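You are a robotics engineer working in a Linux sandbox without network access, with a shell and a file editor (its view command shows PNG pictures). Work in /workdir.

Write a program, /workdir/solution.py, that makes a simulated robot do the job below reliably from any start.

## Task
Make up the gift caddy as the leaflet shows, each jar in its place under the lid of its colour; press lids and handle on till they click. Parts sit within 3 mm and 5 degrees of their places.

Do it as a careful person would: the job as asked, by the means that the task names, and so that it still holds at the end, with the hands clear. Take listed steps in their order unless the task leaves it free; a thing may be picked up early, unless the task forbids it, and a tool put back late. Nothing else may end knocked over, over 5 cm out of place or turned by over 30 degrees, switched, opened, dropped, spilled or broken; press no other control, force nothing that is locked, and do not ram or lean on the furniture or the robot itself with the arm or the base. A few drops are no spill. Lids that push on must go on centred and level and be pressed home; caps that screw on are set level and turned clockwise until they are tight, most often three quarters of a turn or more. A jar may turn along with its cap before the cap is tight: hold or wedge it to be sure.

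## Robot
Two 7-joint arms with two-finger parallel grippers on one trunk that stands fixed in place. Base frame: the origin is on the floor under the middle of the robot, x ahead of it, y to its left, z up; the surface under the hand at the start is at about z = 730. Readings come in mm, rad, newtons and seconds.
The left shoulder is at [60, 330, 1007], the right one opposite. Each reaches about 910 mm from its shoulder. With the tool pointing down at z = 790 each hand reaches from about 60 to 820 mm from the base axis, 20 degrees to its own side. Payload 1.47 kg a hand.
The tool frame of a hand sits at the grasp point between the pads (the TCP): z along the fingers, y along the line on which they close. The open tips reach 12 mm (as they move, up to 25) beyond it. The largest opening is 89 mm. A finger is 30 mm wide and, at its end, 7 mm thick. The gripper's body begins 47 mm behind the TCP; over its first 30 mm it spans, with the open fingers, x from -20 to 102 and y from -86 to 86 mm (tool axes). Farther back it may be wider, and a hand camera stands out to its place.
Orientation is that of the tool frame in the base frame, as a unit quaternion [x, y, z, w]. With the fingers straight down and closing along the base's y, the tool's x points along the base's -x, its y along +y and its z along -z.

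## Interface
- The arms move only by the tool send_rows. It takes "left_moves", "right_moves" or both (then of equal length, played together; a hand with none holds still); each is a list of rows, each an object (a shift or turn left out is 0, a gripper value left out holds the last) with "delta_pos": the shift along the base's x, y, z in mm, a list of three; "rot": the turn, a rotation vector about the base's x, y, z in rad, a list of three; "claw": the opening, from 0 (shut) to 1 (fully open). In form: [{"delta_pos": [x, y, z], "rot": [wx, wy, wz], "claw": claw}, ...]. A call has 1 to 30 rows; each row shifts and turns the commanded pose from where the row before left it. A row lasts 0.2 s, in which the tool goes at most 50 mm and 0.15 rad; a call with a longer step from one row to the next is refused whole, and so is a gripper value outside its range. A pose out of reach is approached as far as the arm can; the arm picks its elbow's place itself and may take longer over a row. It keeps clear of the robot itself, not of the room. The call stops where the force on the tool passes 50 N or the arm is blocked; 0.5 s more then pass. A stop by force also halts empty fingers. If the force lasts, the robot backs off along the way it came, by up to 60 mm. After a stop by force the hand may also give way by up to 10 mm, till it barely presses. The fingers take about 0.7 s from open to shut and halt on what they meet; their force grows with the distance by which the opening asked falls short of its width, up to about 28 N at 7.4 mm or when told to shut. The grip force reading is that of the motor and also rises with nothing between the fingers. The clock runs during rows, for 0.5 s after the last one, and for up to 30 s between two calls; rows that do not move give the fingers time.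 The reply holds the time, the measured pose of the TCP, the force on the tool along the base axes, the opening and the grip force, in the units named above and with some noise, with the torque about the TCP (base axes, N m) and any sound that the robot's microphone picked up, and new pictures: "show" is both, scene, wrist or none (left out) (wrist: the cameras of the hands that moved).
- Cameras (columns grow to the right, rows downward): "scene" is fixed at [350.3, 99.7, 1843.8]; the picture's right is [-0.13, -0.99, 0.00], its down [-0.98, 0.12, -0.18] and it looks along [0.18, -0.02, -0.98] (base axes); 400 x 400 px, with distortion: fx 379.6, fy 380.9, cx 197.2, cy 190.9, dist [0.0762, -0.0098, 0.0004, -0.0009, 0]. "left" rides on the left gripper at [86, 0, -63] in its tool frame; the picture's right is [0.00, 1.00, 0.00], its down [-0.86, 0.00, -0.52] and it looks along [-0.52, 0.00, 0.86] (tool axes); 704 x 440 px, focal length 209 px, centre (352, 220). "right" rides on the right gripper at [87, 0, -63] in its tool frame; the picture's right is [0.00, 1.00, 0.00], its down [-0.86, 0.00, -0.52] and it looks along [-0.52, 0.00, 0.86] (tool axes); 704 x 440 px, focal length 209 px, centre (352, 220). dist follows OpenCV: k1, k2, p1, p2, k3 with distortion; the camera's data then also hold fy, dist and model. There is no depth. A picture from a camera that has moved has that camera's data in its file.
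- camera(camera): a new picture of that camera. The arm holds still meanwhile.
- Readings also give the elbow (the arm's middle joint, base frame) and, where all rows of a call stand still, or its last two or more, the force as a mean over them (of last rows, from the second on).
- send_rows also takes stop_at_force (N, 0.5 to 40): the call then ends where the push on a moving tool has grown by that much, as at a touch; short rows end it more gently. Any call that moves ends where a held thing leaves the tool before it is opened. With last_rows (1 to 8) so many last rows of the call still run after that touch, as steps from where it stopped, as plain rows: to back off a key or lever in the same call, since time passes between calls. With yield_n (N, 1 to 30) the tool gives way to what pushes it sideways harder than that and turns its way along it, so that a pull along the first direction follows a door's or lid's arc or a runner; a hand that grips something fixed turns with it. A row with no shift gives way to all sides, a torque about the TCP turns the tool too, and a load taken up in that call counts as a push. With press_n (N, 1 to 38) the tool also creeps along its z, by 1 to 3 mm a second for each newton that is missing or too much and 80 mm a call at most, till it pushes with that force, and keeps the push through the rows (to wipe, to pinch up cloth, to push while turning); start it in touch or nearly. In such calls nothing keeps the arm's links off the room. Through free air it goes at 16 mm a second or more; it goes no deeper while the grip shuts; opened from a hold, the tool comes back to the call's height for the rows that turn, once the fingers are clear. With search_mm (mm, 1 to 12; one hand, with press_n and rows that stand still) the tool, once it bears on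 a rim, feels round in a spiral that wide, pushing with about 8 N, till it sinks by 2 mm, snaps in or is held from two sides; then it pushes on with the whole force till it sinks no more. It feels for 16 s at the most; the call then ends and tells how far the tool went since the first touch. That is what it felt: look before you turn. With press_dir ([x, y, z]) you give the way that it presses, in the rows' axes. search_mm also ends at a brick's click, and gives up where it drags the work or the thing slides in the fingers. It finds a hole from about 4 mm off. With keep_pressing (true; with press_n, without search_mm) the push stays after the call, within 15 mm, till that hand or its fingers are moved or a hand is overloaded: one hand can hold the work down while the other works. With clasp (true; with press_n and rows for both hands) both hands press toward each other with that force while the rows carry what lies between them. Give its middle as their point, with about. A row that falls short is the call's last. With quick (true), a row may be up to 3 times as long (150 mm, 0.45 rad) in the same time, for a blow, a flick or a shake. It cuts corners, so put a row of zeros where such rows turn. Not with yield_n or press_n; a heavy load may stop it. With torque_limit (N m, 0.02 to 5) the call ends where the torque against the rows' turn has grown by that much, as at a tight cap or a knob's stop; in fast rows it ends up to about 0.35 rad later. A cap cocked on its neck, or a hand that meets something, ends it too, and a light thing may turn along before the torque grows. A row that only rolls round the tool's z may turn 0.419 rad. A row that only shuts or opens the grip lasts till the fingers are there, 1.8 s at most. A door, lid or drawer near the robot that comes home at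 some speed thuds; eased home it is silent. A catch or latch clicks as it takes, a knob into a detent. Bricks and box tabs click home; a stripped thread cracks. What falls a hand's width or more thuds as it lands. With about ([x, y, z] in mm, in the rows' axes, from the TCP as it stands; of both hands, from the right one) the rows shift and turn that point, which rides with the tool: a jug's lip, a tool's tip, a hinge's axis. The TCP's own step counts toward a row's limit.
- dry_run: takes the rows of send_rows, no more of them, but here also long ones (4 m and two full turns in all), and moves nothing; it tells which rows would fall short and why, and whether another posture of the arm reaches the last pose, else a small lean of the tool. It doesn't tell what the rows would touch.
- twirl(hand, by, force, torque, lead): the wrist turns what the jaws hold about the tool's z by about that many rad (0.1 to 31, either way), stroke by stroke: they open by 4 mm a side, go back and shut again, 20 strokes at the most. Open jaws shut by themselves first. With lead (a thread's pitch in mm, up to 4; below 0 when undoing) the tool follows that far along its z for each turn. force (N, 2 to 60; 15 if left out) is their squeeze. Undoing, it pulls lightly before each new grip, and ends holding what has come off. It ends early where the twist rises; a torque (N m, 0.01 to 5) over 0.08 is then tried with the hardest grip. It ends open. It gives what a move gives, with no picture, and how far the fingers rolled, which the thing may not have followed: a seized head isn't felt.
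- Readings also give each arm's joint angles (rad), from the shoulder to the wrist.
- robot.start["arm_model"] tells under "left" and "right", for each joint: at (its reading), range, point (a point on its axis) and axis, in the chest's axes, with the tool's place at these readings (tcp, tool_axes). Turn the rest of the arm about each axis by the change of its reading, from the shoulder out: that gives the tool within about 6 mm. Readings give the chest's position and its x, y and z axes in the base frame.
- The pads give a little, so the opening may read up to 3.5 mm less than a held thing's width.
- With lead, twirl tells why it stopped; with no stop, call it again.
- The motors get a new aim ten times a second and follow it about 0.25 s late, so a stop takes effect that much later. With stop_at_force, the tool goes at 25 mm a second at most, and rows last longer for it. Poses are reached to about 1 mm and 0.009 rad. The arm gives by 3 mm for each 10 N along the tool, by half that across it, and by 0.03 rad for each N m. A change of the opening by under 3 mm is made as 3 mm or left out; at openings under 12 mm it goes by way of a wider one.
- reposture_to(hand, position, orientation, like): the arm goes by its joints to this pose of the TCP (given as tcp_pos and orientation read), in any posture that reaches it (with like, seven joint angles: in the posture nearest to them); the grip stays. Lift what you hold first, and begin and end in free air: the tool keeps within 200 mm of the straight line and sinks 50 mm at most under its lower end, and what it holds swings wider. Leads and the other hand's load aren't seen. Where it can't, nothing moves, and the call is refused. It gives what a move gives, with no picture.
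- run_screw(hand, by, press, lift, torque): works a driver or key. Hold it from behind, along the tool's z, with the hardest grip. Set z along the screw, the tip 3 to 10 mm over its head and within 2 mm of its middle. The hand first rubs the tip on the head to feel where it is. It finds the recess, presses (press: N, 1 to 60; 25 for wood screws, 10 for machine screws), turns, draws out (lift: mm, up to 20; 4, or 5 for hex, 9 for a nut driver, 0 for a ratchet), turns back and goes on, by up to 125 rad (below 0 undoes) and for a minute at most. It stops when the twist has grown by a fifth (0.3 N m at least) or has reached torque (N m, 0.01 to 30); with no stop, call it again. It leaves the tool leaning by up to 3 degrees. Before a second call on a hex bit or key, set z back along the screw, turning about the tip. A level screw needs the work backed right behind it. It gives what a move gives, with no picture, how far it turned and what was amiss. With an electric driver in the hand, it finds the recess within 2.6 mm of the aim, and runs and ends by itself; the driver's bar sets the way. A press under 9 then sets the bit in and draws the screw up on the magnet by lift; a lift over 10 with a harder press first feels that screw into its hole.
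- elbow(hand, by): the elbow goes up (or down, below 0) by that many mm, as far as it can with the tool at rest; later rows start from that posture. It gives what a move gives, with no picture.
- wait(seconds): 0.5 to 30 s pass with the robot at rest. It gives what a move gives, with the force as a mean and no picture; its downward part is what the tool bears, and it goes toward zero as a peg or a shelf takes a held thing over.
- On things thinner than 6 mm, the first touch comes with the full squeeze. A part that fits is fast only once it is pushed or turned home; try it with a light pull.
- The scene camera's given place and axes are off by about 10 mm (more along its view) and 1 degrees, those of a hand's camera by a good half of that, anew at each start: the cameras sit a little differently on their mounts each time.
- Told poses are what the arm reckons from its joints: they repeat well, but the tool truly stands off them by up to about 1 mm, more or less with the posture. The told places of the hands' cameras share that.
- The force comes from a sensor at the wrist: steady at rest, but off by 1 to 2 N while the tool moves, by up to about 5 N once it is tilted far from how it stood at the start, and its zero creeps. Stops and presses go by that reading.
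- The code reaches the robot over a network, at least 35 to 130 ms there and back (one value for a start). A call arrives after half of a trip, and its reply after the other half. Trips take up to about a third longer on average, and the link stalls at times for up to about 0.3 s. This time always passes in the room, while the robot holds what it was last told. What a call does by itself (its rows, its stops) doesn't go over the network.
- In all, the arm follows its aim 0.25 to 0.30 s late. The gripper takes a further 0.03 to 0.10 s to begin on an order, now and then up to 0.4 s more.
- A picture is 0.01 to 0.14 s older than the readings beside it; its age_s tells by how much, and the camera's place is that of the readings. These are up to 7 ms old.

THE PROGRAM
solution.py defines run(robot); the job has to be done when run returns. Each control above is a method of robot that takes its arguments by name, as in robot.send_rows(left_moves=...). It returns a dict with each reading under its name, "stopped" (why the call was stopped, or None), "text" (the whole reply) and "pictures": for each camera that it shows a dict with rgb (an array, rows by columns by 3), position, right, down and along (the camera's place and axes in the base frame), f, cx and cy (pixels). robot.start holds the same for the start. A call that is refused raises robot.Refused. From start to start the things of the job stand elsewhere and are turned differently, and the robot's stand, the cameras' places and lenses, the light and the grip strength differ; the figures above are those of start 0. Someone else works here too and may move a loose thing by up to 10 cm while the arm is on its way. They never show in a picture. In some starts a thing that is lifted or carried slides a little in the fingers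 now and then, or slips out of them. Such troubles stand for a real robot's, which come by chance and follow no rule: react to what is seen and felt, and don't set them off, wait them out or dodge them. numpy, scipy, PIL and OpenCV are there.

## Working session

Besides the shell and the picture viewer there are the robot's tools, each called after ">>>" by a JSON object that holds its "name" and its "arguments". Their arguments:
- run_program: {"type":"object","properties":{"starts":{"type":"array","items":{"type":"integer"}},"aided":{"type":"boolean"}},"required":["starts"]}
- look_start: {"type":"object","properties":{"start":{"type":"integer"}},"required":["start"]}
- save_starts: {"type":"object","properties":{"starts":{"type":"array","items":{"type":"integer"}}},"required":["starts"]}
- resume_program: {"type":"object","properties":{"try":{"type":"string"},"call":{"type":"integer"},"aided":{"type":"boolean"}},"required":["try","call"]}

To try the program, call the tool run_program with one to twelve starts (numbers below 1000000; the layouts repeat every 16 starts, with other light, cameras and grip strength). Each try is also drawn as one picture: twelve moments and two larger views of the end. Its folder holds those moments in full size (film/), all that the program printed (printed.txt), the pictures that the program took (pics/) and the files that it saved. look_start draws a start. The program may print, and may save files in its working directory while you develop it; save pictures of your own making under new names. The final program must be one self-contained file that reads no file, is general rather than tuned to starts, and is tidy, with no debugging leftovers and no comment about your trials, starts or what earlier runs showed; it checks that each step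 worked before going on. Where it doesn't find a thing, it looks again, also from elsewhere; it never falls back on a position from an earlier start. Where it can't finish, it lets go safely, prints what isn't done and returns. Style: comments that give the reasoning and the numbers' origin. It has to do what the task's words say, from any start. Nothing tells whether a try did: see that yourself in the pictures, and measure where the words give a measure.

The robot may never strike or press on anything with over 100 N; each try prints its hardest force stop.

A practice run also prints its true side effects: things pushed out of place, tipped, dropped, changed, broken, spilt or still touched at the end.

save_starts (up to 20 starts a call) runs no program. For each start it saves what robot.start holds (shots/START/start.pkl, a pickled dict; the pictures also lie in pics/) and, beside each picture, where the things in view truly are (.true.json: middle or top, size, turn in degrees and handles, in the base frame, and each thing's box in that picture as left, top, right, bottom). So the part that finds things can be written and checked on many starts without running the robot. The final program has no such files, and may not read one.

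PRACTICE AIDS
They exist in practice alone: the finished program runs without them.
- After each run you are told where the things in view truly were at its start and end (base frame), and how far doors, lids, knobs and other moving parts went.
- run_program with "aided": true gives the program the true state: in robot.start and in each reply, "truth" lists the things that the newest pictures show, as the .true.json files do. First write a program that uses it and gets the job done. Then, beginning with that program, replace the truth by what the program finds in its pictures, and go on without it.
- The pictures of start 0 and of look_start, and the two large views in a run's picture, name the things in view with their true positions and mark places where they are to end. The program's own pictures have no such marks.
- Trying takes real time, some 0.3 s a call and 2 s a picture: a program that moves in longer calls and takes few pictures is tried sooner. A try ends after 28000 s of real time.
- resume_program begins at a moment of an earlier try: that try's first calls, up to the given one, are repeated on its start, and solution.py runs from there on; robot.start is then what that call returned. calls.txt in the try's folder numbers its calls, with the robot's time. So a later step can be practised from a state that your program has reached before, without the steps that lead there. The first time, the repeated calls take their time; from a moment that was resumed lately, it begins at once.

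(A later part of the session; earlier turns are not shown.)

```bash
cd /workdir; cut -c1-150 runs/012_start0/dbg.txt | grep -v "press" | head -150
```

```text
 32    62 caddy [ 720.1   80.   730. ] 0.1 0.67
 32    62 dividers [ 549.9   80.4  734. ] -89.9 0.62
 32    62 card [ 809.8  325.8  734. ] 89.4 0.57
 32    62 handle [ 659.7 -290.8  734. ] -0.2 0.67
 32    62 [('red', 742, 268), ('yellow', 538, 293), ('green', 658, 391), ('pink', 632, 262), ('blue', 432, 234), ('orange', 491, 425)]
 32    62 [('red', 449, -240), ('yellow', 844, -210), ('green', 594, -104), ('pink', 408, -28), ('blue', 724, -122), ('orange', 606, -198)]
 32    62 long divider: left cost 9.3 tilt 0 x -58 yaw -90 -> -90
 35    82   fit long divider: 0.93 [ 0.1 -0.1  0. ] [ 0.   0.  -0.1]  ERR [-0.2  0.6  0. ]
 37    86   gripped 3.9 [ 0. -0.  0.]
 41    94   fit caddy: 0.79 [-0.1 -0.5  0. ] [ 0.   0.  -0.1]  ERR [-0.1 -0.5  0. ]
 41    94   fit long divider: 0.75 [ 1.7  0.  -0.7] [ 0.6  0.  -0. ]  ERR [ 0.2 -1.4  0.3]
 43    98   entered True [ 2.1 -0.5 38.2] [ 0.3  0.1  0. ]
 44    99   flush [-1.4  0.2 38.9] [ 0.3 -2.   0.1] False
 45   102   level [-0.4  0.1 32.1] [ 0.   0.2  0.2] False
 46   105   lowered [-0.   0.3  0.8] [-1.1  0.2  3.4] False
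 50   110   fit caddy: 0.82 [-0.2  2.8  0. ] [ 0.   0.  -0.1]  ERR [-0.2 -0.7  0. ]
 50   110   fit long divider: 0.82 [ 0.   0.  -0.1] [ 0.2 -0.   0. ]  ERR [-0.2  0.2 -0.1]
 50   110 first short divider: left cost 7.2 tilt 0 x -26 yaw -90 -> -0
 54   117   fit first short divider: 0.86 [ 0.5  0.1  0. ] [ 0.   0.  -0.2]  ERR [-0.  -0.1  0. ]
 56   121   gripped 3.9 [-0.  -0.   0.4]
 60   131   fit caddy: 0.70 [ 0.7  0.2  0. ] [ 0.   0.   0.1]  ERR [ 0.4 -0.5  0. ]
 60   131   fit first short divider: 0.79 [ 1.2  0.  -0.3] [ 0.   0.2  0. ]  ERR [ 1.  -0.3 -0.8]
 62   136   entered True [  1.7   0.3  38.2] [-0.1  0.1 -0.2]
 63   137   flush [-1.2  0.5 39.5] [ 1.8 -0.4  0.2] False
 64   141   level [-0.5  0.2 32.4] [ 0.1  0.6  0.2] False
 65   144   lowered [-0.6  0.2  0.1] [-0.3  0.4  2. ] False
 69   148   fit caddy: 0.68 [-2.1 -0.   0. ] [ 0.   0.   0.5]  ERR [ 0.4 -0.5  0. ]
 69   148   fit first short divider: 0.77 [-1.8 -0.  -0. ] [-0.   0.6  0. ]  ERR [-0.4 -0.5 -0. ]
 69   148 second short divider: left cost 9.4 tilt 12 x -27 yaw -90 -> 0
 73   157   fit second short divider: 0.88 [ 0.5  0.3  0. ] [ 0.   0.  -0.1]  ERR [ 0.1 -0.1  0. ]
 75   161   gripped 3.9 [ 0.5 -0.  -0.1]
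 79   171   fit caddy: 0.69 [-0.5  0.1  0. ] [ 0.   0.   0.2]  ERR [-0.1 -0.4  0. ]
 79   171   fit second short divider: 0.83 [ 1.   0.   0.6] [-0.   0.4  0. ]  ERR [ 0.6  0.1 -0.5]
 81   176   entered True [  1.9   0.2  38.2] [-0.2  0.2 -0.3]
 82   177   flush [-1.5  1.2 39.6] [ 2.1  1.1  1. ] False
 83   181   level [-1.1 -0.9 32. ] [-0.3  0.6  0.2] False
 84   184   lowered [-0.2  0.3 -0.4] [-1.3 -0.5  3.4] False
 88   189   fit caddy: 0.73 [-2.4 -0.   0. ] [ 0.   0.  -0.4]  ERR [ 0.5 -0.5  0. ]
 88   189   fit second short divider: 0.76 [ 0.7 -0.  -0.6] [ 0.  -0.1  0. ]  ERR [ 0.3  0.6 -0.6]
 88   189 red jar: left cost 7.4 tilt 15 x -1 yaw -15 -> -15
 94   200   fit red jar: 0.56 [ 0.5 -0.2  0. ] [ 0.  0.  0.]  ERR [ 0.3 -0.1  0. ]
 96   205   gripped 53.7 [-0.1  0.   0.7]
 98   208   fit caddy: 0.89 [-1.1 -0.9  0. ] [ 0.   0.   0.2]  ERR [-0.6 -0.3  0. ]
 98   208   fit red jar: 0.64 [ 0.3  0.  -0.3] [ 0.1  0.2 -0. ]  ERR [-0.4 -0.2  0.2]
100   214   lowered [-0.1  0.   0.7] [-0.8 -0.2  3.2] False
102   216 yellow jar: left cost 9.3 tilt 22 x -2 yaw 0 -> -45
105   221   fit yellow jar: 0.45 [-0.1 -0.3  0. ] [ 0.  0.  0.]  ERR [-0.4 -0.1  0. ]
107   225   gripped 54.0 [-0.  -0.   0.5]
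109   230   fit caddy: 0.90 [ 0.1  0.3  0. ] [ 0.   0.  -0.1]  ERR [-0.5 -0.1  0. ]
109   230   fit yellow jar: 0.77 [-0.   0.  -0.1] [-0.9 -0.9  0. ]  ERR [-0.   0.3 -0.1]
111   236   lowered [ 0.7 -0.3  0.6] [-1.1  0.1  2.9] False
113   238 green jar: left cost 10.4 tilt 22 x -2 yaw 0 -> -45
118   246   fit green jar: 0.46 [-0.  -0.5  0. ] [ 0.  0.  0.]  ERR [-1.  -0.5  0. ]
120   251   gripped 54.0 [ 0.3  0.   0.3]
122   256   fit caddy: 0.85 [ 0.1 -0.2  0. ] [ 0.   0.   0.1]  ERR [-0.5 -0.3  0. ]
122   256   fit green jar: 0.72 [ 0.8  0.  -0.2] [ 0.3  0.3  0. ]  ERR [-0.2  0.3  0.6]
124   261   lowered [ 0.3  0.6  0.6] [-0.1 -0.1  2.9] False
126   264 pink jar: left cost 5.4 tilt 0 x 0 yaw -15 -> -15
131   270   fit pink jar: 0.64 [ 0.8 -0.2  0. ] [ 0.  0.  0.]  ERR [-0.  -0.1  0. ]
133   275   gripped 53.1 [ 0.3  0.   0.2]
135   279   fit caddy: 0.87 [ 0.5 -0.1  0. ] [ 0.   0.  -0.1]  ERR [ 0.  -0.3  0. ]
135   279   fit pink jar: 0.65 [ 0.   0.  -0.4] [ 0.3  1.  -0. ]  ERR [ 0.6 -0.6  0.6]
137   285   lowered [ 0.2  0.4  0.8] [-0.1  0.1  0.6] True
139   287 blue jar: left cost 6.3 tilt 0 x 0 yaw -15 -> -45
142   292   fit blue jar: 0.64 [-0.  -0.1  0. ] [ 0.  0.  0.]  ERR [ 0.6 -0.3  0. ]
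144   297   gripped 53.7 [ 0.1 -0.   0.8]
146   301   fit caddy: 0.88 [-0.2 -0.7  0. ] [ 0.  0.  0.]  ERR [-0.1 -1.1  0. ]
146   301   fit blue jar: 0.56 [ 0.9  0.  -0.6] [ 0.9  0.9 -0. ]  ERR [ 0.4 -0.6  0.4]
148   307   lowered [ 0.7 -0.1  0.5] [-0.5 -0.5  3.2] False
150   309 orange jar: left cost 7.3 tilt 8 x -1 yaw 15 -> -45
155   318   fit orange jar: 0.66 [ 0.2 -0.2  0. ] [ 0.  0.  0.]  ERR [ 0.3 -0.1  0. ]
157   322   gripped 53.1 [-0.4  0.   0.4]
159   328   fit caddy: 0.85 [ 2.   0.1  0. ] [ 0.   0.   0.6]  ERR [-0.1 -0.   0. ]
159   328   fit orange jar: 0.62 [ 0.4  0.  -0.1] [ 0.7  0.7  0. ]  ERR [ 0.4 -0.3  0.2]
161   333   lowered [-0.  -0.7  0.7] [-0.2 -0.6  3.5] False
163   335 red lid: left cost 7.2 tilt 15 x -1 yaw -75 -> -45
166   343   fit red lid: 0.89 [ 0.1  0.1  0. ] [ 0.  0.  0.]  ERR [-0.2  0.4  0. ]
168   348   gripped 57.3 [-0.2 -0.   0.3]
170   354   fit caddy: 0.93 [-0.3  0.1  0. ] [ 0.   0.  -0.1]  ERR [-0.3  0.   0. ]
170   354   fit red lid: 0.83 [ 0.8 -0.  -1. ] [-0.5 -0.5 -0. ]  ERR [ 0.3 -0.1  1.4]
170   354   fit red jar: 0.71 [-0.8  0.3  0. ] [ 0.  0.  0.]  ERR [-0.1 -0.2  0. ]
172   360   lowered [ 0.7  0.4  2.8] [-0.5 -0.2  0.4] True
178   365    [heard] snap
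181   370   lowered [-0.3  0.  -0.7] [-0.2  0.1 -0.5] False
183   372 yellow lid: right cost 20.4 tilt 46 x -11 yaw -30 -> 45
188   382   fit yellow lid: 0.63 [ 0.2  0.   0. ] [ 0.  0.  0.]  ERR [-0.  -0.9  0. ]
190   387   gripped 57.6 [-0.1 -0.   0.5]
192   393   fit caddy: 0.86 [-0.  -0.2  0. ] [ 0.   0.  -0.1]  ERR [-0.3 -0.2  0. ]
192   393   fit yellow lid: 0.68 [ 0.5  0.  -1.9] [-0.1  0.1 -0. ]  ERR [ 0.3 -0.4  0.9]
192   393   fit yellow jar: 0.43 [ 0.9  1.8  0. ] [ 0.  0.  0.]  ERR [ 2.2  0.7  0. ]
194   398   lowered [  1.    0.5  10.9] [ 0.1  0.   0.3] True
194   398 TROUBLE the yellow lid caught on the jar's rim
197   402   fit caddy: 0.87 [-0.2 -0.1  0. ] [ 0.  0. -0.]  ERR [-0.5 -0.3  0. ]
197   402   fit yellow lid: 0.83 [-2.9  0.   3.8] [-0.4  0.4 -0. ]  ERR [ 0.2  0.3 -3.5]
197   402   fit yellow jar: 0.46 [-1.2 -0.9  0. ] [ 0.  0. -0.]  ERR [ 0.8 -0.2  0. ]
199   408   lowered [ 0.3  0.1  0.4] [ 0.   0.3  2.6] False
205   413    [heard] snap
208   416 green lid: left cost 9.1 tilt 30 x -5 yaw -45 -> -45
212   427   fit green lid: 0.82 [ 0.   0.1  0. ] [ 0.  0.  0.]  ERR [-0.1  0.4  0. ]
214   431   gripped 57.6 [-0.3 -0.   0.7]
216   435   fit caddy: 0.88 [-0.1  0.3  0. ] [ 0.   0.   0.3]  ERR [-0.6 -0.   0. ]
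216   435   fit green lid: 0.87 [ 1.5  0.  -1.9] [-0.5 -0.5  0. ]  ERR [ 0.1 -0.3  2.4]
216   435   fit green jar: 0.68 [ 0.6 -0.4  0. ] [ 0.  0. -0.]  ERR [ 0.4 -0.2  0. ]
218   441   lowered [ 0.3 -0.2  4. ] [ 0.1  0.1  0.9] True
224   447    [heard] snap
227   451 pink lid: left cost 4.3 tilt 0 x 0 yaw -45 -> -45
231   457   fit pink lid: 0.67 [ 0.  -0.2  0. ] [ 0.  0.  0.]  ERR [ 0.4 -0.1  0. ]
233   461   gripped 57.9 [ 0.6  0.   0.4]
235   466   fit caddy: 0.88 [ 0.2 -0.2  0. ] [ 0.   0.  -0.1]  ERR [-0.4 -0.2  0. ]
235   466   fit pink lid: 0.85 [ 1.1 -0.  -1.8] [ 0.3  0.3  0. ]  ERR [ 0.6 -0.8  1.2]
235   466   fit pink jar: 0.64 [ 0.1  0.4  0. ] [ 0.  0. -0.]  ERR [-0.1  0.1  0. ]
237   472   lowered [ 0.5 -0.8  3.4] [ 0.2  0.   0.7] True
241   475    [heard] snap
244   479 blue lid: right cost 8.7 tilt 22 x -2 yaw 15 -> 45
248   488   fit blue lid: 0.79 [-0.2  0.2  0. ] [ 0.  0.  0.]  ERR [ 0.6 -0.7  0. ]
250   492   gripped 57.9 [-0.2 -0.   0.4]
252   496   fit caddy: 0.73 [ 0.6 -0.6  0. ] [ 0.   0.  -0.2]  ERR [ 0.2 -0.7  0. ]
252   496   fit blue lid: 0.80 [-3.   0.   1.3] [ 0.4 -0.4 -0. ]  ERR [-0.9 -1.4 -2.6]
252   496   fit blue jar: 0.39 [ 4.  -2.3  0. ] [ 0.  0. -0.]  ERR [-0.1 -2.4 -7. ]
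254   501   lowered [ 0.5 -0.7 14.1] [ 1.  -0.1  0.4] True
254   501 TROUBLE the blue lid caught on the jar's rim
257   506   fit caddy: 0.69 [-0.2  0.1  0. ] [ 0.   0.  -0.1]  ERR [ 0.  -0.6  0. ]
257   506   fit blue lid: 0.82 [-0.1  0.  -0. ] [ 0.3 -0.3  0. ]  ERR [-1.  -1.9 -3. ]
257   506   fit blue jar: 0.35 [-2.5  4.1  0. ] [ 0.  0. -0.]  ERR [-5.8  4.  -7. ]
259   511   lowered [  0.6   0.   14.1] [ 0.4  0.3  0.6] True
259   511 TROUBLE the blue lid caught on the jar's rim
262   515   fit caddy: 0.70 [ 0.  -0.1  0. ] [ 0.  0. -0.]  ERR [ 0.  -0.7  0. ]
262   515   fit blue lid: 0.83 [ 3.4  0.  -1.9] [-1.  1. -0.]  ERR [-0.1  0.3  0.2]
262   515   fit blue jar: 0.33 [-2.5  4.6  0. ] [ 0.  0. -0.]  ERR [-6.8  4.4 -7. ]
264   520   lowered [ 2.4 -0.7 16.6] [ 0.1  0.2  1.2] True
264   520 TROUBLE the blue lid caught on the jar's rim
267   524   fit caddy: 0.66 [ 0.3  0.2  0. ] [ 0.   0.   0.1]  ERR [ 0.3 -0.5  0. ]
267   524   fit blue lid: 0.80 [ 0.1  0.  -0.5] [ 1.4 -1.4  0. ]  ERR [-0.  -0.2  1.1]
267   524   fit blue jar: 0.41 [ 3.3 -2.1  0. ] [ 0.  0.  0.]  ERR [ 0.3 -2.1 -7. ]
269   529   lowered [  1.4   0.2  15.7] [ 0.3 -0.2  0.7] True
269   529 TROUBLE the blue lid caught on the jar's rim
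272   533   fit caddy: 0.68 [-0.  -0.1  0. ] [ 0.   0.  -0.1]  ERR [ 0.3 -0.6  0. ]
272   533   fit blue lid: 0.78 [-0.6  0.   0. ] [ 1.7 -1.7 -0. ]  ERR [ 0.5 -0.1  0.3]
272   533   fit blue jar: 0.41 [ 1.   0.2  0. ] [ 0.  0.  0.]  ERR [ 0.3 -1.9 -7. ]
274   538   lowered [  0.4   0.1  15.6] [ 1.   0.2  0.9] True
274   538 TROUBLE the blue lid caught on the jar's rim
275   539 cpu 38
```

```bash
cd /workdir && ls && wc -l src/* && cat build.py dev_log.py logs.py
```

```text
ba.py
build.py
cal.pkl
cal0.pkl
common.py
dev_log.py
exp.py
kin.py
lib.py
logs.py
old
ortho.py
pics
runs
shots
show.py
solution.py
src
start0
survey_tmp.py
sv.py
t_bias.py
t_cal.py
t_col.py
t_fing.py
t_plan.py
t_search.py
t_shape.py
t_shape2.py
t_show.py
t_tmp.py
tr.py
v
   84 src/10_geometry.py
   73 src/20_kinematics.py
  119 src/30_solids.py
   85 src/35_kit.py
   55 src/40_hand.py
  142 src/50_vision.py
   71 src/55_calibration.py
   64 src/60_search.py
  101 src/62_reading.py
   62 src/65_things.py
  122 src/70_arm.py
  135 src/75_table.py
   80 src/80_planning.py
  324 src/90_job.py
 1517 total
import glob,sys
s=''.join(open(f).read() for f in sorted(glob.glob('src/*.py')))
open('lib.py','w').write(s)
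if len(sys.argv)>1: open('solution.py','w').write(s+(''.join(open(f).read() for f in sys.argv[1:] if f!='final')))


# ---- DEV ONLY: log every call
import pickle as _pk, time as _tm
_S = dict(t=0, truth=[], n=0, f=None)
def dbg(*a, truth=None, loud=False):
    s = ' '.join(str(x) for x in a)
    if truth and _S['truth']:
        thing, T = truth; key = thing.name.split()[-1].replace('jar', 'cracker')
        c = [t for t in _S['truth'] if key in t['name'] and (not thing.colour or thing.colour in t['name'])]
        h = dict(caddy=23, divider=20, cracker=35, lid=7, card=34, handle=72)[key]
        mid = carry(T, (-4 * (key == 'caddy'), 0, h))
        if c:
            t = min(c, key=lambda t: np.linalg.norm(mid - t['centre'])); s += f"  ERR {mid - t['centre']}"
    if _S['f'] is None: _S['f'] = open('dbg.txt', 'w')
    print(f"{_S['n']:3d} {_S['t']:5.0f} {s}", file=_S['f'], flush=True)
    if loud or s.startswith(('TROUBLE', 'find')): print(f"{_S['n']} t{_S['t']:.0f} {s[:150]}")
class _Logged:
    def __init__(s, robot):
        s._r = robot; s.Refused = robot.Refused; s.start = robot.start; s._f = open('log.pkl', 'wb'); s._put('start', {}, robot.start)
    def _put(s, name, kw, r):
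        if isinstance(r, dict) and r.get('pictures'):
            r = dict(r, pictures={k: dict(v, rgb=cv2.imencode('.png', v['rgb'])[1]) for k, v in r['pictures'].items()})
        _pk.dump((name, kw, r), s._f); s._f.flush()
    def __getattr__(s, name):
        f = getattr(s._r, name)
        def call(**kw):
            _S['n'] += 1
            try: r = f(**kw)
            except s.Refused as e:
                s._put(name, kw, 'REFUSED ' + str(e)); dbg('   REFUSED', name, str(e)[:200], loud=True); raise
            s._put(name, kw, r); _S['t'] = r.get('t', _S['t'])
            if r.get('pictures') and r.get('truth'): _S['truth'] = r['truth']
            if r.get('stopped') and 'changed by' not in r['stopped']: dbg('   [stop]', r['stopped'][:150], loud=True)
            if r.get('heard'): dbg('   [heard]', r['heard'], loud=r['heard'] != 'snap')
            return r
        return call
_run = run
def run(robot):
    np.set_printoptions(precision=1, suppress=True, linewidth=170, sign=' ')
    t = _tm.process_time()
    _run(_Logged(robot))
    dbg('cpu', round(_tm.process_time() - t), loud=True)
import pickle,cv2,glob,numpy as np
def load(run):
    d=sorted(glob.glob(f'runs/{run}*'))[-1] if '/' not in run else run
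    f=open(d+'/log.pkl','rb'); out=[]
    while True:
        try: n,kw,r=pickle.load(f)
        except (EOFError,pickle.UnpicklingError): break
        if isinstance(r,dict) and r.get('pictures'):
            for v in r['pictures'].values(): v['rgb']=cv2.imdecode(v['rgb'],1)
        out.append((n,kw,r))
    return out
class Refused(Exception): pass
class End(BaseException): pass
class Replay:
    Refused=Refused
    def __init__(s,run,strict=True):
        s.log=load(run); s.start=s.log[0][2]; s.i=0; s.strict=strict
    def __getattr__(s,name):
        def call(**kw):
            s.i+=1
            if s.i>=len(s.log): raise End('log ended')
            n,k,r=s.log[s.i]
            if n!=name: raise End(f'call {s.i}: log has {n}, program called {name}')
            if isinstance(r,str): raise Refused(r)
            return r
        return call
```

```bash
cd /workdir && cat src/90_job.py
```

```text
# ---------------------------------------------------------------- the job

class Job(Table):

    # ------------------------------------------------------------ getting about

    def way_to(self, arm, goal):
        return route(arm, arm.joints, arm.pose, goal, arm.skin(), self.obstacles(arm), by_joints=not arm.load)

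    def travel(self, arm, goal, way=None):
        way = way or self.way_to(arm, goal)
        if not way:
            raise Trouble(f"the {arm.side} hand has no clear way")
        up, across, down = way
        if arm.load:
            arrived = arm.move(*up, across[0], *down)
            self.check_hold(arm)
        else:
            if up[1][2, 3] > arm.pose[2, 3] + 2:
                arm.move(*up)
            arm.swing(*across)
            arrived = not arm.stopped and (across[0][2, 3] < goal[2, 3] + 2 or arm.move(*down))
        if not arrived:
            raise Trouble(f"the {arm.side} hand was stopped: {arm.stopped}")

    def retire(self, arm):
        if np.linalg.norm((arm.pose - arm.rest)[:3, 3]) > 10:
            self.travel(arm, arm.rest)

    def visit(self, arm, poses):
        """Takes the empty hand to the first of the poses that it can get to, and looks."""
        obstacles = self.obstacles(arm)
        for T in poses:
            if arm.reaches(T) and clearance(carry(T, hand_skin(89)), obstacles) > 25:
                way = self.way_to(arm, T)
                if way:
                    self.travel(arm, T, way)
                    arm.grip(WIDE_OPEN)
                    return [self.look(arm)]
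        return []

    def watch(self, arm, thing):
        """Has the free hand look at the face of a flat part that the other one holds."""
        T, blind = thing.pose, self.other(arm).hand() + self.solids(thing)
        points = carry(T, thing.kind.shape.edges[::6, :3])
        target = points.mean(axis=0) - 25 * UP

        def merit(tool):
            eye = carry(tool, CAMERA_AT)
            seen = ~np.any([solid.hides(eye, points) for solid in blind], axis=0)
            return seen.mean() * abs(unit(target - eye) @ T[:3, 1]) / np.linalg.norm(target - eye) * (eye[2] - TABLE) ** 0.5

        bearings = arm.bearing(target) + np.arange(-60, 61, 15)
        poses = [outlook(target, *how) for how in itertools.product(bearings, (35, 45, 55), (230, 290))]
        return self.visit(arm, sorted(poses, key=merit, reverse=True))

    def find_again(self, thing):
        """Searches for a thing around its last place, from several sides."""
        dbg("find again", thing.name)
        last = thing.pose[:3, 3]
        free = [arm for arm in self.arms if not arm.load]
        arm = min(free, key=lambda arm: np.linalg.norm(last - arm.linkage.shoulder))
        kind, views = thing.kind, []
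        for aside in (0, -50, 50):
            views += self.visit(arm, [outlook(last, arm.bearing(last) + aside * share, slope, distance)
                                      for share in (1, 0.5) for slope in (15, 28, 40) for distance in (290, 350)])
            if len(views) < 2:
                continue
            plan = Plan(views, last[:2] - 150 - kind.half, last[:2] + 150 + kind.half)
            yaws = (0,) if kind.is_round else yaw_of(thing.pose) + np.arange(-45, 46, 3)
            for T, support in search(plan, kind.shape, last[2], kind.levels, yaws, 6):
                right = not thing.colour or hue_error(tint_at(carry(T, kind.painted), views, kind.shape.at(T)), thing.colour) < 13
                dbg("  candidate", T[:3, 3], round(support, 2), right)
                if support > SURE and right:
                    return thing.put(T)
        raise Trouble(f"can't find the {thing.name}")

    # ------------------------------------------------------------ taking and leaving

    def check_hold(self, arm):
        thing = arm.load
        if arm.opening < 0.5 * thing.kind.width:
            thing.put(thing.pose)
            arm.load = None
            raise Trouble(f"the {thing.name} slipped out of the fingers")

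    def choose(self, thing, start, goal):
        """The arm, the grasp and the turn of the thing with which it is most easily taken at the
        start and put at the goal; None if there are none."""
        kind, options = thing.kind, []
        for arm in self.arms:
            obstacles = self.obstacles(arm, thing, other_rests=True)
            for grasp in kind.grasps:
                puts = easiest(arm, [goal @ turn for turn in kind.turns], grasp, kind.gaps[1], obstacles)[:3]
                poses = [start @ turn @ lean for turn in kind.turns for lean in kind.leans]
                takes = puts and easiest(arm, poses, grasp, kind.gaps[0], obstacles)[:3]
                options += [(a + b + np.linalg.norm(turn_between(A, B)) / 2, arm, obstacles, grasp, A, B)
                            for a, A in takes for b, B in puts]
        for cost, arm, obstacles, grasp, A, B in sorted(options, key=lambda option: option[0])[:12]:
            above = raised(A @ grasp, RISE)
            way = route(arm, arm.rest_joints, arm.rest, above, hand_skin(kind.gaps[0]), obstacles, by_joints=True)
            loaded = np.vstack([hand_skin(kind.width), carry(inverse(grasp), kind.shape.skin)])
            if way and route(arm, way[1][1], above, raised(B @ grasp, RISE), loaded, obstacles, by_joints=False):
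                dbg(f"{thing.name}: {arm.side} cost {cost:.1f} tilt {np.degrees(np.arccos(min(1, -(A @ grasp)[2, 2]))):.0f} x {grasp[0, 3]:.0f}",
                    f"yaw {yaw_of(A @ grasp):.0f} -> {yaw_of(B @ grasp):.0f}")
                return arm, grasp, inverse(start) @ A
        return None

    def free_spots(self, thing):
        """Bare places in the front of the table with room for the fingers, nearest to a thing first."""
        spots = np.array(list(itertools.product(range(400, 701, 30), range(-270, 391, 30), [TABLE + 8])))
        room = np.min([solid.distance(spots) for solid in self.solids(thing) + self.ground[:1]], axis=0)
        # Half way to the caddy both arms are likely to reach it.
        aim = (thing.pose + 2 * self.caddy.pose)[:3, 3] / 3 * (0.75, 1, 1)
        return [standing(x, y, TABLE) for x, y, _ in sorted(spots[room > 62], key=lambda spot: np.linalg.norm(spot - aim))]

    def fetch(self, thing):
        """Takes a thing so that it can go to its place. Where no grasp serves at both ends, a jar
        or lid is first set down on a bare spot."""
        choice = self.choose(thing, thing.pose, self.seat_of(thing))
        if not choice and thing.kind.is_round:
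            for spot in self.free_spots(thing)[:30:3]:
                first = self.choose(thing, spot, self.seat_of(thing)) and self.choose(thing, thing.pose, spot)
                if first:
                    self.take(thing, *first)
                    self.set_down(first[0], spot)
                    choice = self.choose(thing, thing.pose, self.seat_of(thing))
                    break
        if not choice:
            raise Trouble(f"no hand can take the {thing.name} to its place")
        self.take(thing, *choice)

    def set_down(self, arm, spot):
        thing = arm.load
        spot = spot @ self.hover(arm, spot, 30)
        if self.lower(arm, spot) > 10:
            raise Trouble(f"something is in the way of the {thing.name}")
        self.let_go(arm, None)
        thing.put(standing(*thing.pose[:2, 3], TABLE))

    def take(self, thing, arm, grasp, turn):
        kind = thing.kind
        self.retire(self.other(arm))
        arm.grip(kind.gaps[0])
        self.travel(arm, raised(thing.pose @ turn @ grasp, RISE))
        spans = dict(x=8, y=8) if kind.is_round else dict(x=8, y=5, yaw=2)
        if not self.refit(thing, [self.look(arm)], spans):
            self.find_again(thing)
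            raise Trouble(f"the {thing.name} has been moved")
        T, above = thing.pose @ turn, arm.pose
        if arm.move(raised(T @ grasp, RISE - 5), T @ grasp, step=5, guard=4):
            arm.grip(0)
        if arm.stopped or abs(arm.opening - kind.width) > min(3.5, kind.width / 2):
            dbg("  no grip", arm.opening, arm.stopped, (T @ grasp - arm.pose)[:3, 3])
            arm.grip(kind.gaps[0])
            arm.move(above)
            raise Trouble(f"the fingers missed the {thing.name}")
        # The pads centre it between them and square it up; along them it stays where it stood.
        slip = (inverse(arm.pose) @ T @ grasp)[:3, 3] * (1, 0, 1)
        thing.parent, thing.local, arm.load = arm, pose(slip) @ inverse(grasp), thing
        dbg("  gripped", arm.opening, slip)

    def let_go(self, arm, parent):
        thing = arm.load
        thing.put(thing.pose, parent)
        arm.load = None
        arm.grip(thing.kind.gaps[1])
        arm.move(raised(arm.pose, RISE), step=15)

    def hover(self, arm, goal, height, back=0):
        """Brings the load above its goal, its underside at that height over the table and, if
        wished, a little back so that it hides less. Gives the turn of the goal that it chose."""
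        thing = arm.load
        grasp, kind = inverse(thing.local), thing.kind
        puts = easiest(arm, [goal @ turn for turn in kind.turns], grasp, kind.gaps[1], self.obstacles(arm))
        puts.sort(key=lambda put: put[0] + np.linalg.norm(turn_between(thing.pose, put[1])) / 2)
        for _, T in puts[:6]:
            above = drawn_in(arm, shifted(T, (TABLE + height - T[2, 3]) * UP - back * T[:3, 0]) @ grasp)
            way = self.way_to(arm, above)
            if way:
                self.travel(arm, above, way)
                return inverse(goal) @ T
        raise Trouble(f"the {thing.name} can't be brought to its place")

    def sight(self, arm, views):
        """Learns from the views where the caddy is now and how the load sits in the fingers."""
        thing = arm.load
        if not self.refit(self.caddy, views, dict(x=8, y=8, yaw=3)):
            self.find_again(self.caddy)
            raise Trouble("the caddy has been moved")
        pads = arm.pose @ pose((0, 0, tip_length(thing.kind.width) - 8))
        self.refit(thing, views, dict(x=8, z=8, pitch=6), pads)
        if thing is self.handle:
            # Its round grip can also spin between the pads.
            self.refit(thing, views, dict(roll=5, x=2, z=2), thing.pose @ pose(BAR * UP))
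            self.refit(thing, views, dict(x=1, y=1, z=1, roll=0.5, pitch=0.5, yaw=0.5))

    def lower(self, arm, goal, guard=4):
        """Moves the load to a pose, gently, and tells how far above it the load has stopped."""
        thing = arm.load
        arm.move(raised(goal, -1.5) @ inverse(thing.local), step=3, guard=guard)
        self.check_hold(arm)
        dbg("  lowered", (thing.pose - goal)[:3, 3], arm.force - arm.idle_force, bool(arm.stopped))
        return (thing.pose - goal)[2, 3]

    def line_up(self, arm, goal, *heights):
        thing = arm.load
        arm.move(*[raised(goal, height) @ inverse(thing.local) for height in heights], step=5, guard=4)
        self.check_hold(arm)

    # ------------------------------------------------------------ the steps

    def seat_of(self, thing):
        T = self.caddy.pose @ thing.seat
        return pose(T[:3, 3]) if thing.kind.is_round else T

    def put_jar(self, arm, jar):
        turn = self.hover(arm, self.seat_of(jar), FLOOR + JAR_HEIGHT + 12)
        self.sight(arm, [self.look(arm)])
        seat = self.seat_of(jar) @ turn
        self.line_up(arm, seat, (jar.pose - seat)[2, 3] - 3, 8)
        if arm.stopped or self.lower(arm, seat) > 4:
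            raise Trouble(f"the {jar.name} doesn't go into its cell")
        self.let_go(arm, self.caddy)
        jar.put(pose((*jar.pose[:2, 3], TABLE + FLOOR)), self.caddy)

    def put_lid(self, arm, lid):
        jar = self.jars[self.lids.index(lid)]
        turn = self.hover(arm, self.seat_of(lid), FLOOR + LID_HOME + LID_HEIGHT + 12, back=60)
        views = [self.look(arm)]
        self.sight(arm, views)
        self.refit(jar, views, dict(x=8, y=8))
        home = pose(jar.pose[:3, 3] + LID_HOME * UP) @ turn
        self.line_up(arm, home, (lid.pose - home)[2, 3] - 2, 16)
        # A lid that has slid over the neck stops 2 mm short of home, one on the neck's rim 10 mm.
        if arm.stopped or self.lower(arm, home) > 5:
            raise Trouble(f"the {lid.name} caught on the jar's rim")
        if not arm.press(22, 7):
            raise Trouble(f"the {lid.name} didn't click")
        # The jar now hangs on its lid and can be set exactly into the middle of its cell.
        lid.put(pose((*lid.pose[:2, 3], home[2, 3]), lid.pose[:3, :3]), arm)
        seat = pose(self.seat_of(lid)[:3, 3], lid.pose[:3, :3])
        if np.linalg.norm((seat - lid.pose)[:2, 3]) > 1:
            arm.move(raised(arm.pose, 4), raised(seat, 4) @ inverse(lid.local), step=3)
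            self.lower(arm, seat)
        self.let_go(arm, self.caddy)
        jar.put(pose((*lid.pose[:2, 3], TABLE + FLOOR)), self.caddy)
        lid.put(raised(jar.pose, LID_HOME), self.caddy)

    def put_flat(self, arm, part):
        """Slots in a divider or the card. Each is only 2 or 3 mm shorter than its slot, so one
        corner goes in first, a little inside; that end is then laid against the slot's end, drawn
        back by the play, and the other end let down. The card also slides down the caddy's wall."""
        is_card = part is self.card
        mouth, play = (POCKET_TOP - POCKET_FLOOR - CARD_FALL, 1.5) if is_card else (RIM - FLOOR, 1.0)
        turn = self.hover(arm, self.seat_of(part), 92 if is_card else RIM + 12)
        views = self.watch(self.other(arm), part) + [self.look(arm)]
        self.sight(arm, views)
        seat, end = self.seat_of(part) @ turn, -np.sign(part.local[0, 0])
        slope = np.degrees(5.5 / part.kind.half)    # 11 mm between the two corners

        def at(along, height, tipped=1, across=2 * is_card):
            tip = swung(Y, end * slope * tipped, end * part.kind.half * X)
            return seat @ pose((end * along, across, height)) @ tip @ inverse(part.local)

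        clear = (part.pose - seat)[2, 3] - 3
        entered = arm.move(at(-2.5, clear, 1, -5 * is_card), at(-2.5, mouth + 6, 1, -5 * is_card), step=5, guard=4)
        entered = entered and arm.move(at(-2.5, mouth + 5), at(-2.5, mouth - 7), step=2, guard=6)
        dbg("  entered", entered, (inverse(seat) @ part.pose)[:3, 3], arm.force - arm.idle_force)
        if entered:
            arm.move(at(play + 1.5, mouth - 7), step=2, guard=6)
            dbg("  flush", (inverse(seat) @ part.pose)[:3, 3], arm.force - arm.idle_force, bool(arm.stopped))
            seat = shifted(seat, seat[:3, 0] * end * 1.5)
            arm.move(at(0, mouth - 7), at(0, mouth - 7, 0), step=2, guard=6)
            dbg("  level", (inverse(seat) @ part.pose)[:3, 3], arm.force - arm.idle_force, bool(arm.stopped))
        if not entered or self.lower(arm, seat, guard=8) > 3:
            raise Trouble(f"the {part.name} doesn't go into its slot")
        self.let_go(arm, self.caddy)
        part.local = raised(part.seat @ turn, -CARD_FALL * is_card)
        views = [self.look(hand) for hand in self.arms]
        self.refit(self.caddy, views, dict(x=5, y=5, yaw=2))
        self.refit(part, views, dict(x=4, z=6, pitch=3))

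    def put_handle(self, arm, handle):
        turn = self.hover(arm, self.seat_of(handle), SOCKET_TOP + 18)
        self.sight(arm, self.watch(self.other(arm), handle) + [self.look(arm)])
        seat = self.seat_of(handle) @ turn
        self.line_up(arm, seat, (handle.pose - seat)[2, 3] - 3, SOCKET_TOP - HANDLE_HOME + 6)
        self.lower(arm, seat)
        self.look(self.other(arm))
        dbg("handle press", arm.press(30, 45), (handle.pose - seat)[:3, 3])
        self.let_go(arm, self.caddy)
        self.look(self.other(arm))

    def install(self, part):
        put = (self.put_jar if part.kind is JARS else self.put_lid if part.kind is LIDS
               else self.put_handle if part is self.handle else self.put_flat)
        for attempt in range(5):
            try:
                if part.parent not in self.arms:
                    self.fetch(part)
                return put(part.parent, part)
            except Trouble as trouble:
                dbg("TROUBLE", trouble)
                last = trouble
                if part.parent in self.arms:
                    part.parent.move(raised(part.parent.pose, 25), step=10)
        raise last

    def run(self):
        self.survey()
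        for part in self.parts:
            self.install(part)
        for arm in self.arms:
            self.retire(arm)


def run(robot):
    try:
        Job(robot).run()
    except Trouble as trouble:
        print("Not done:", trouble)
```

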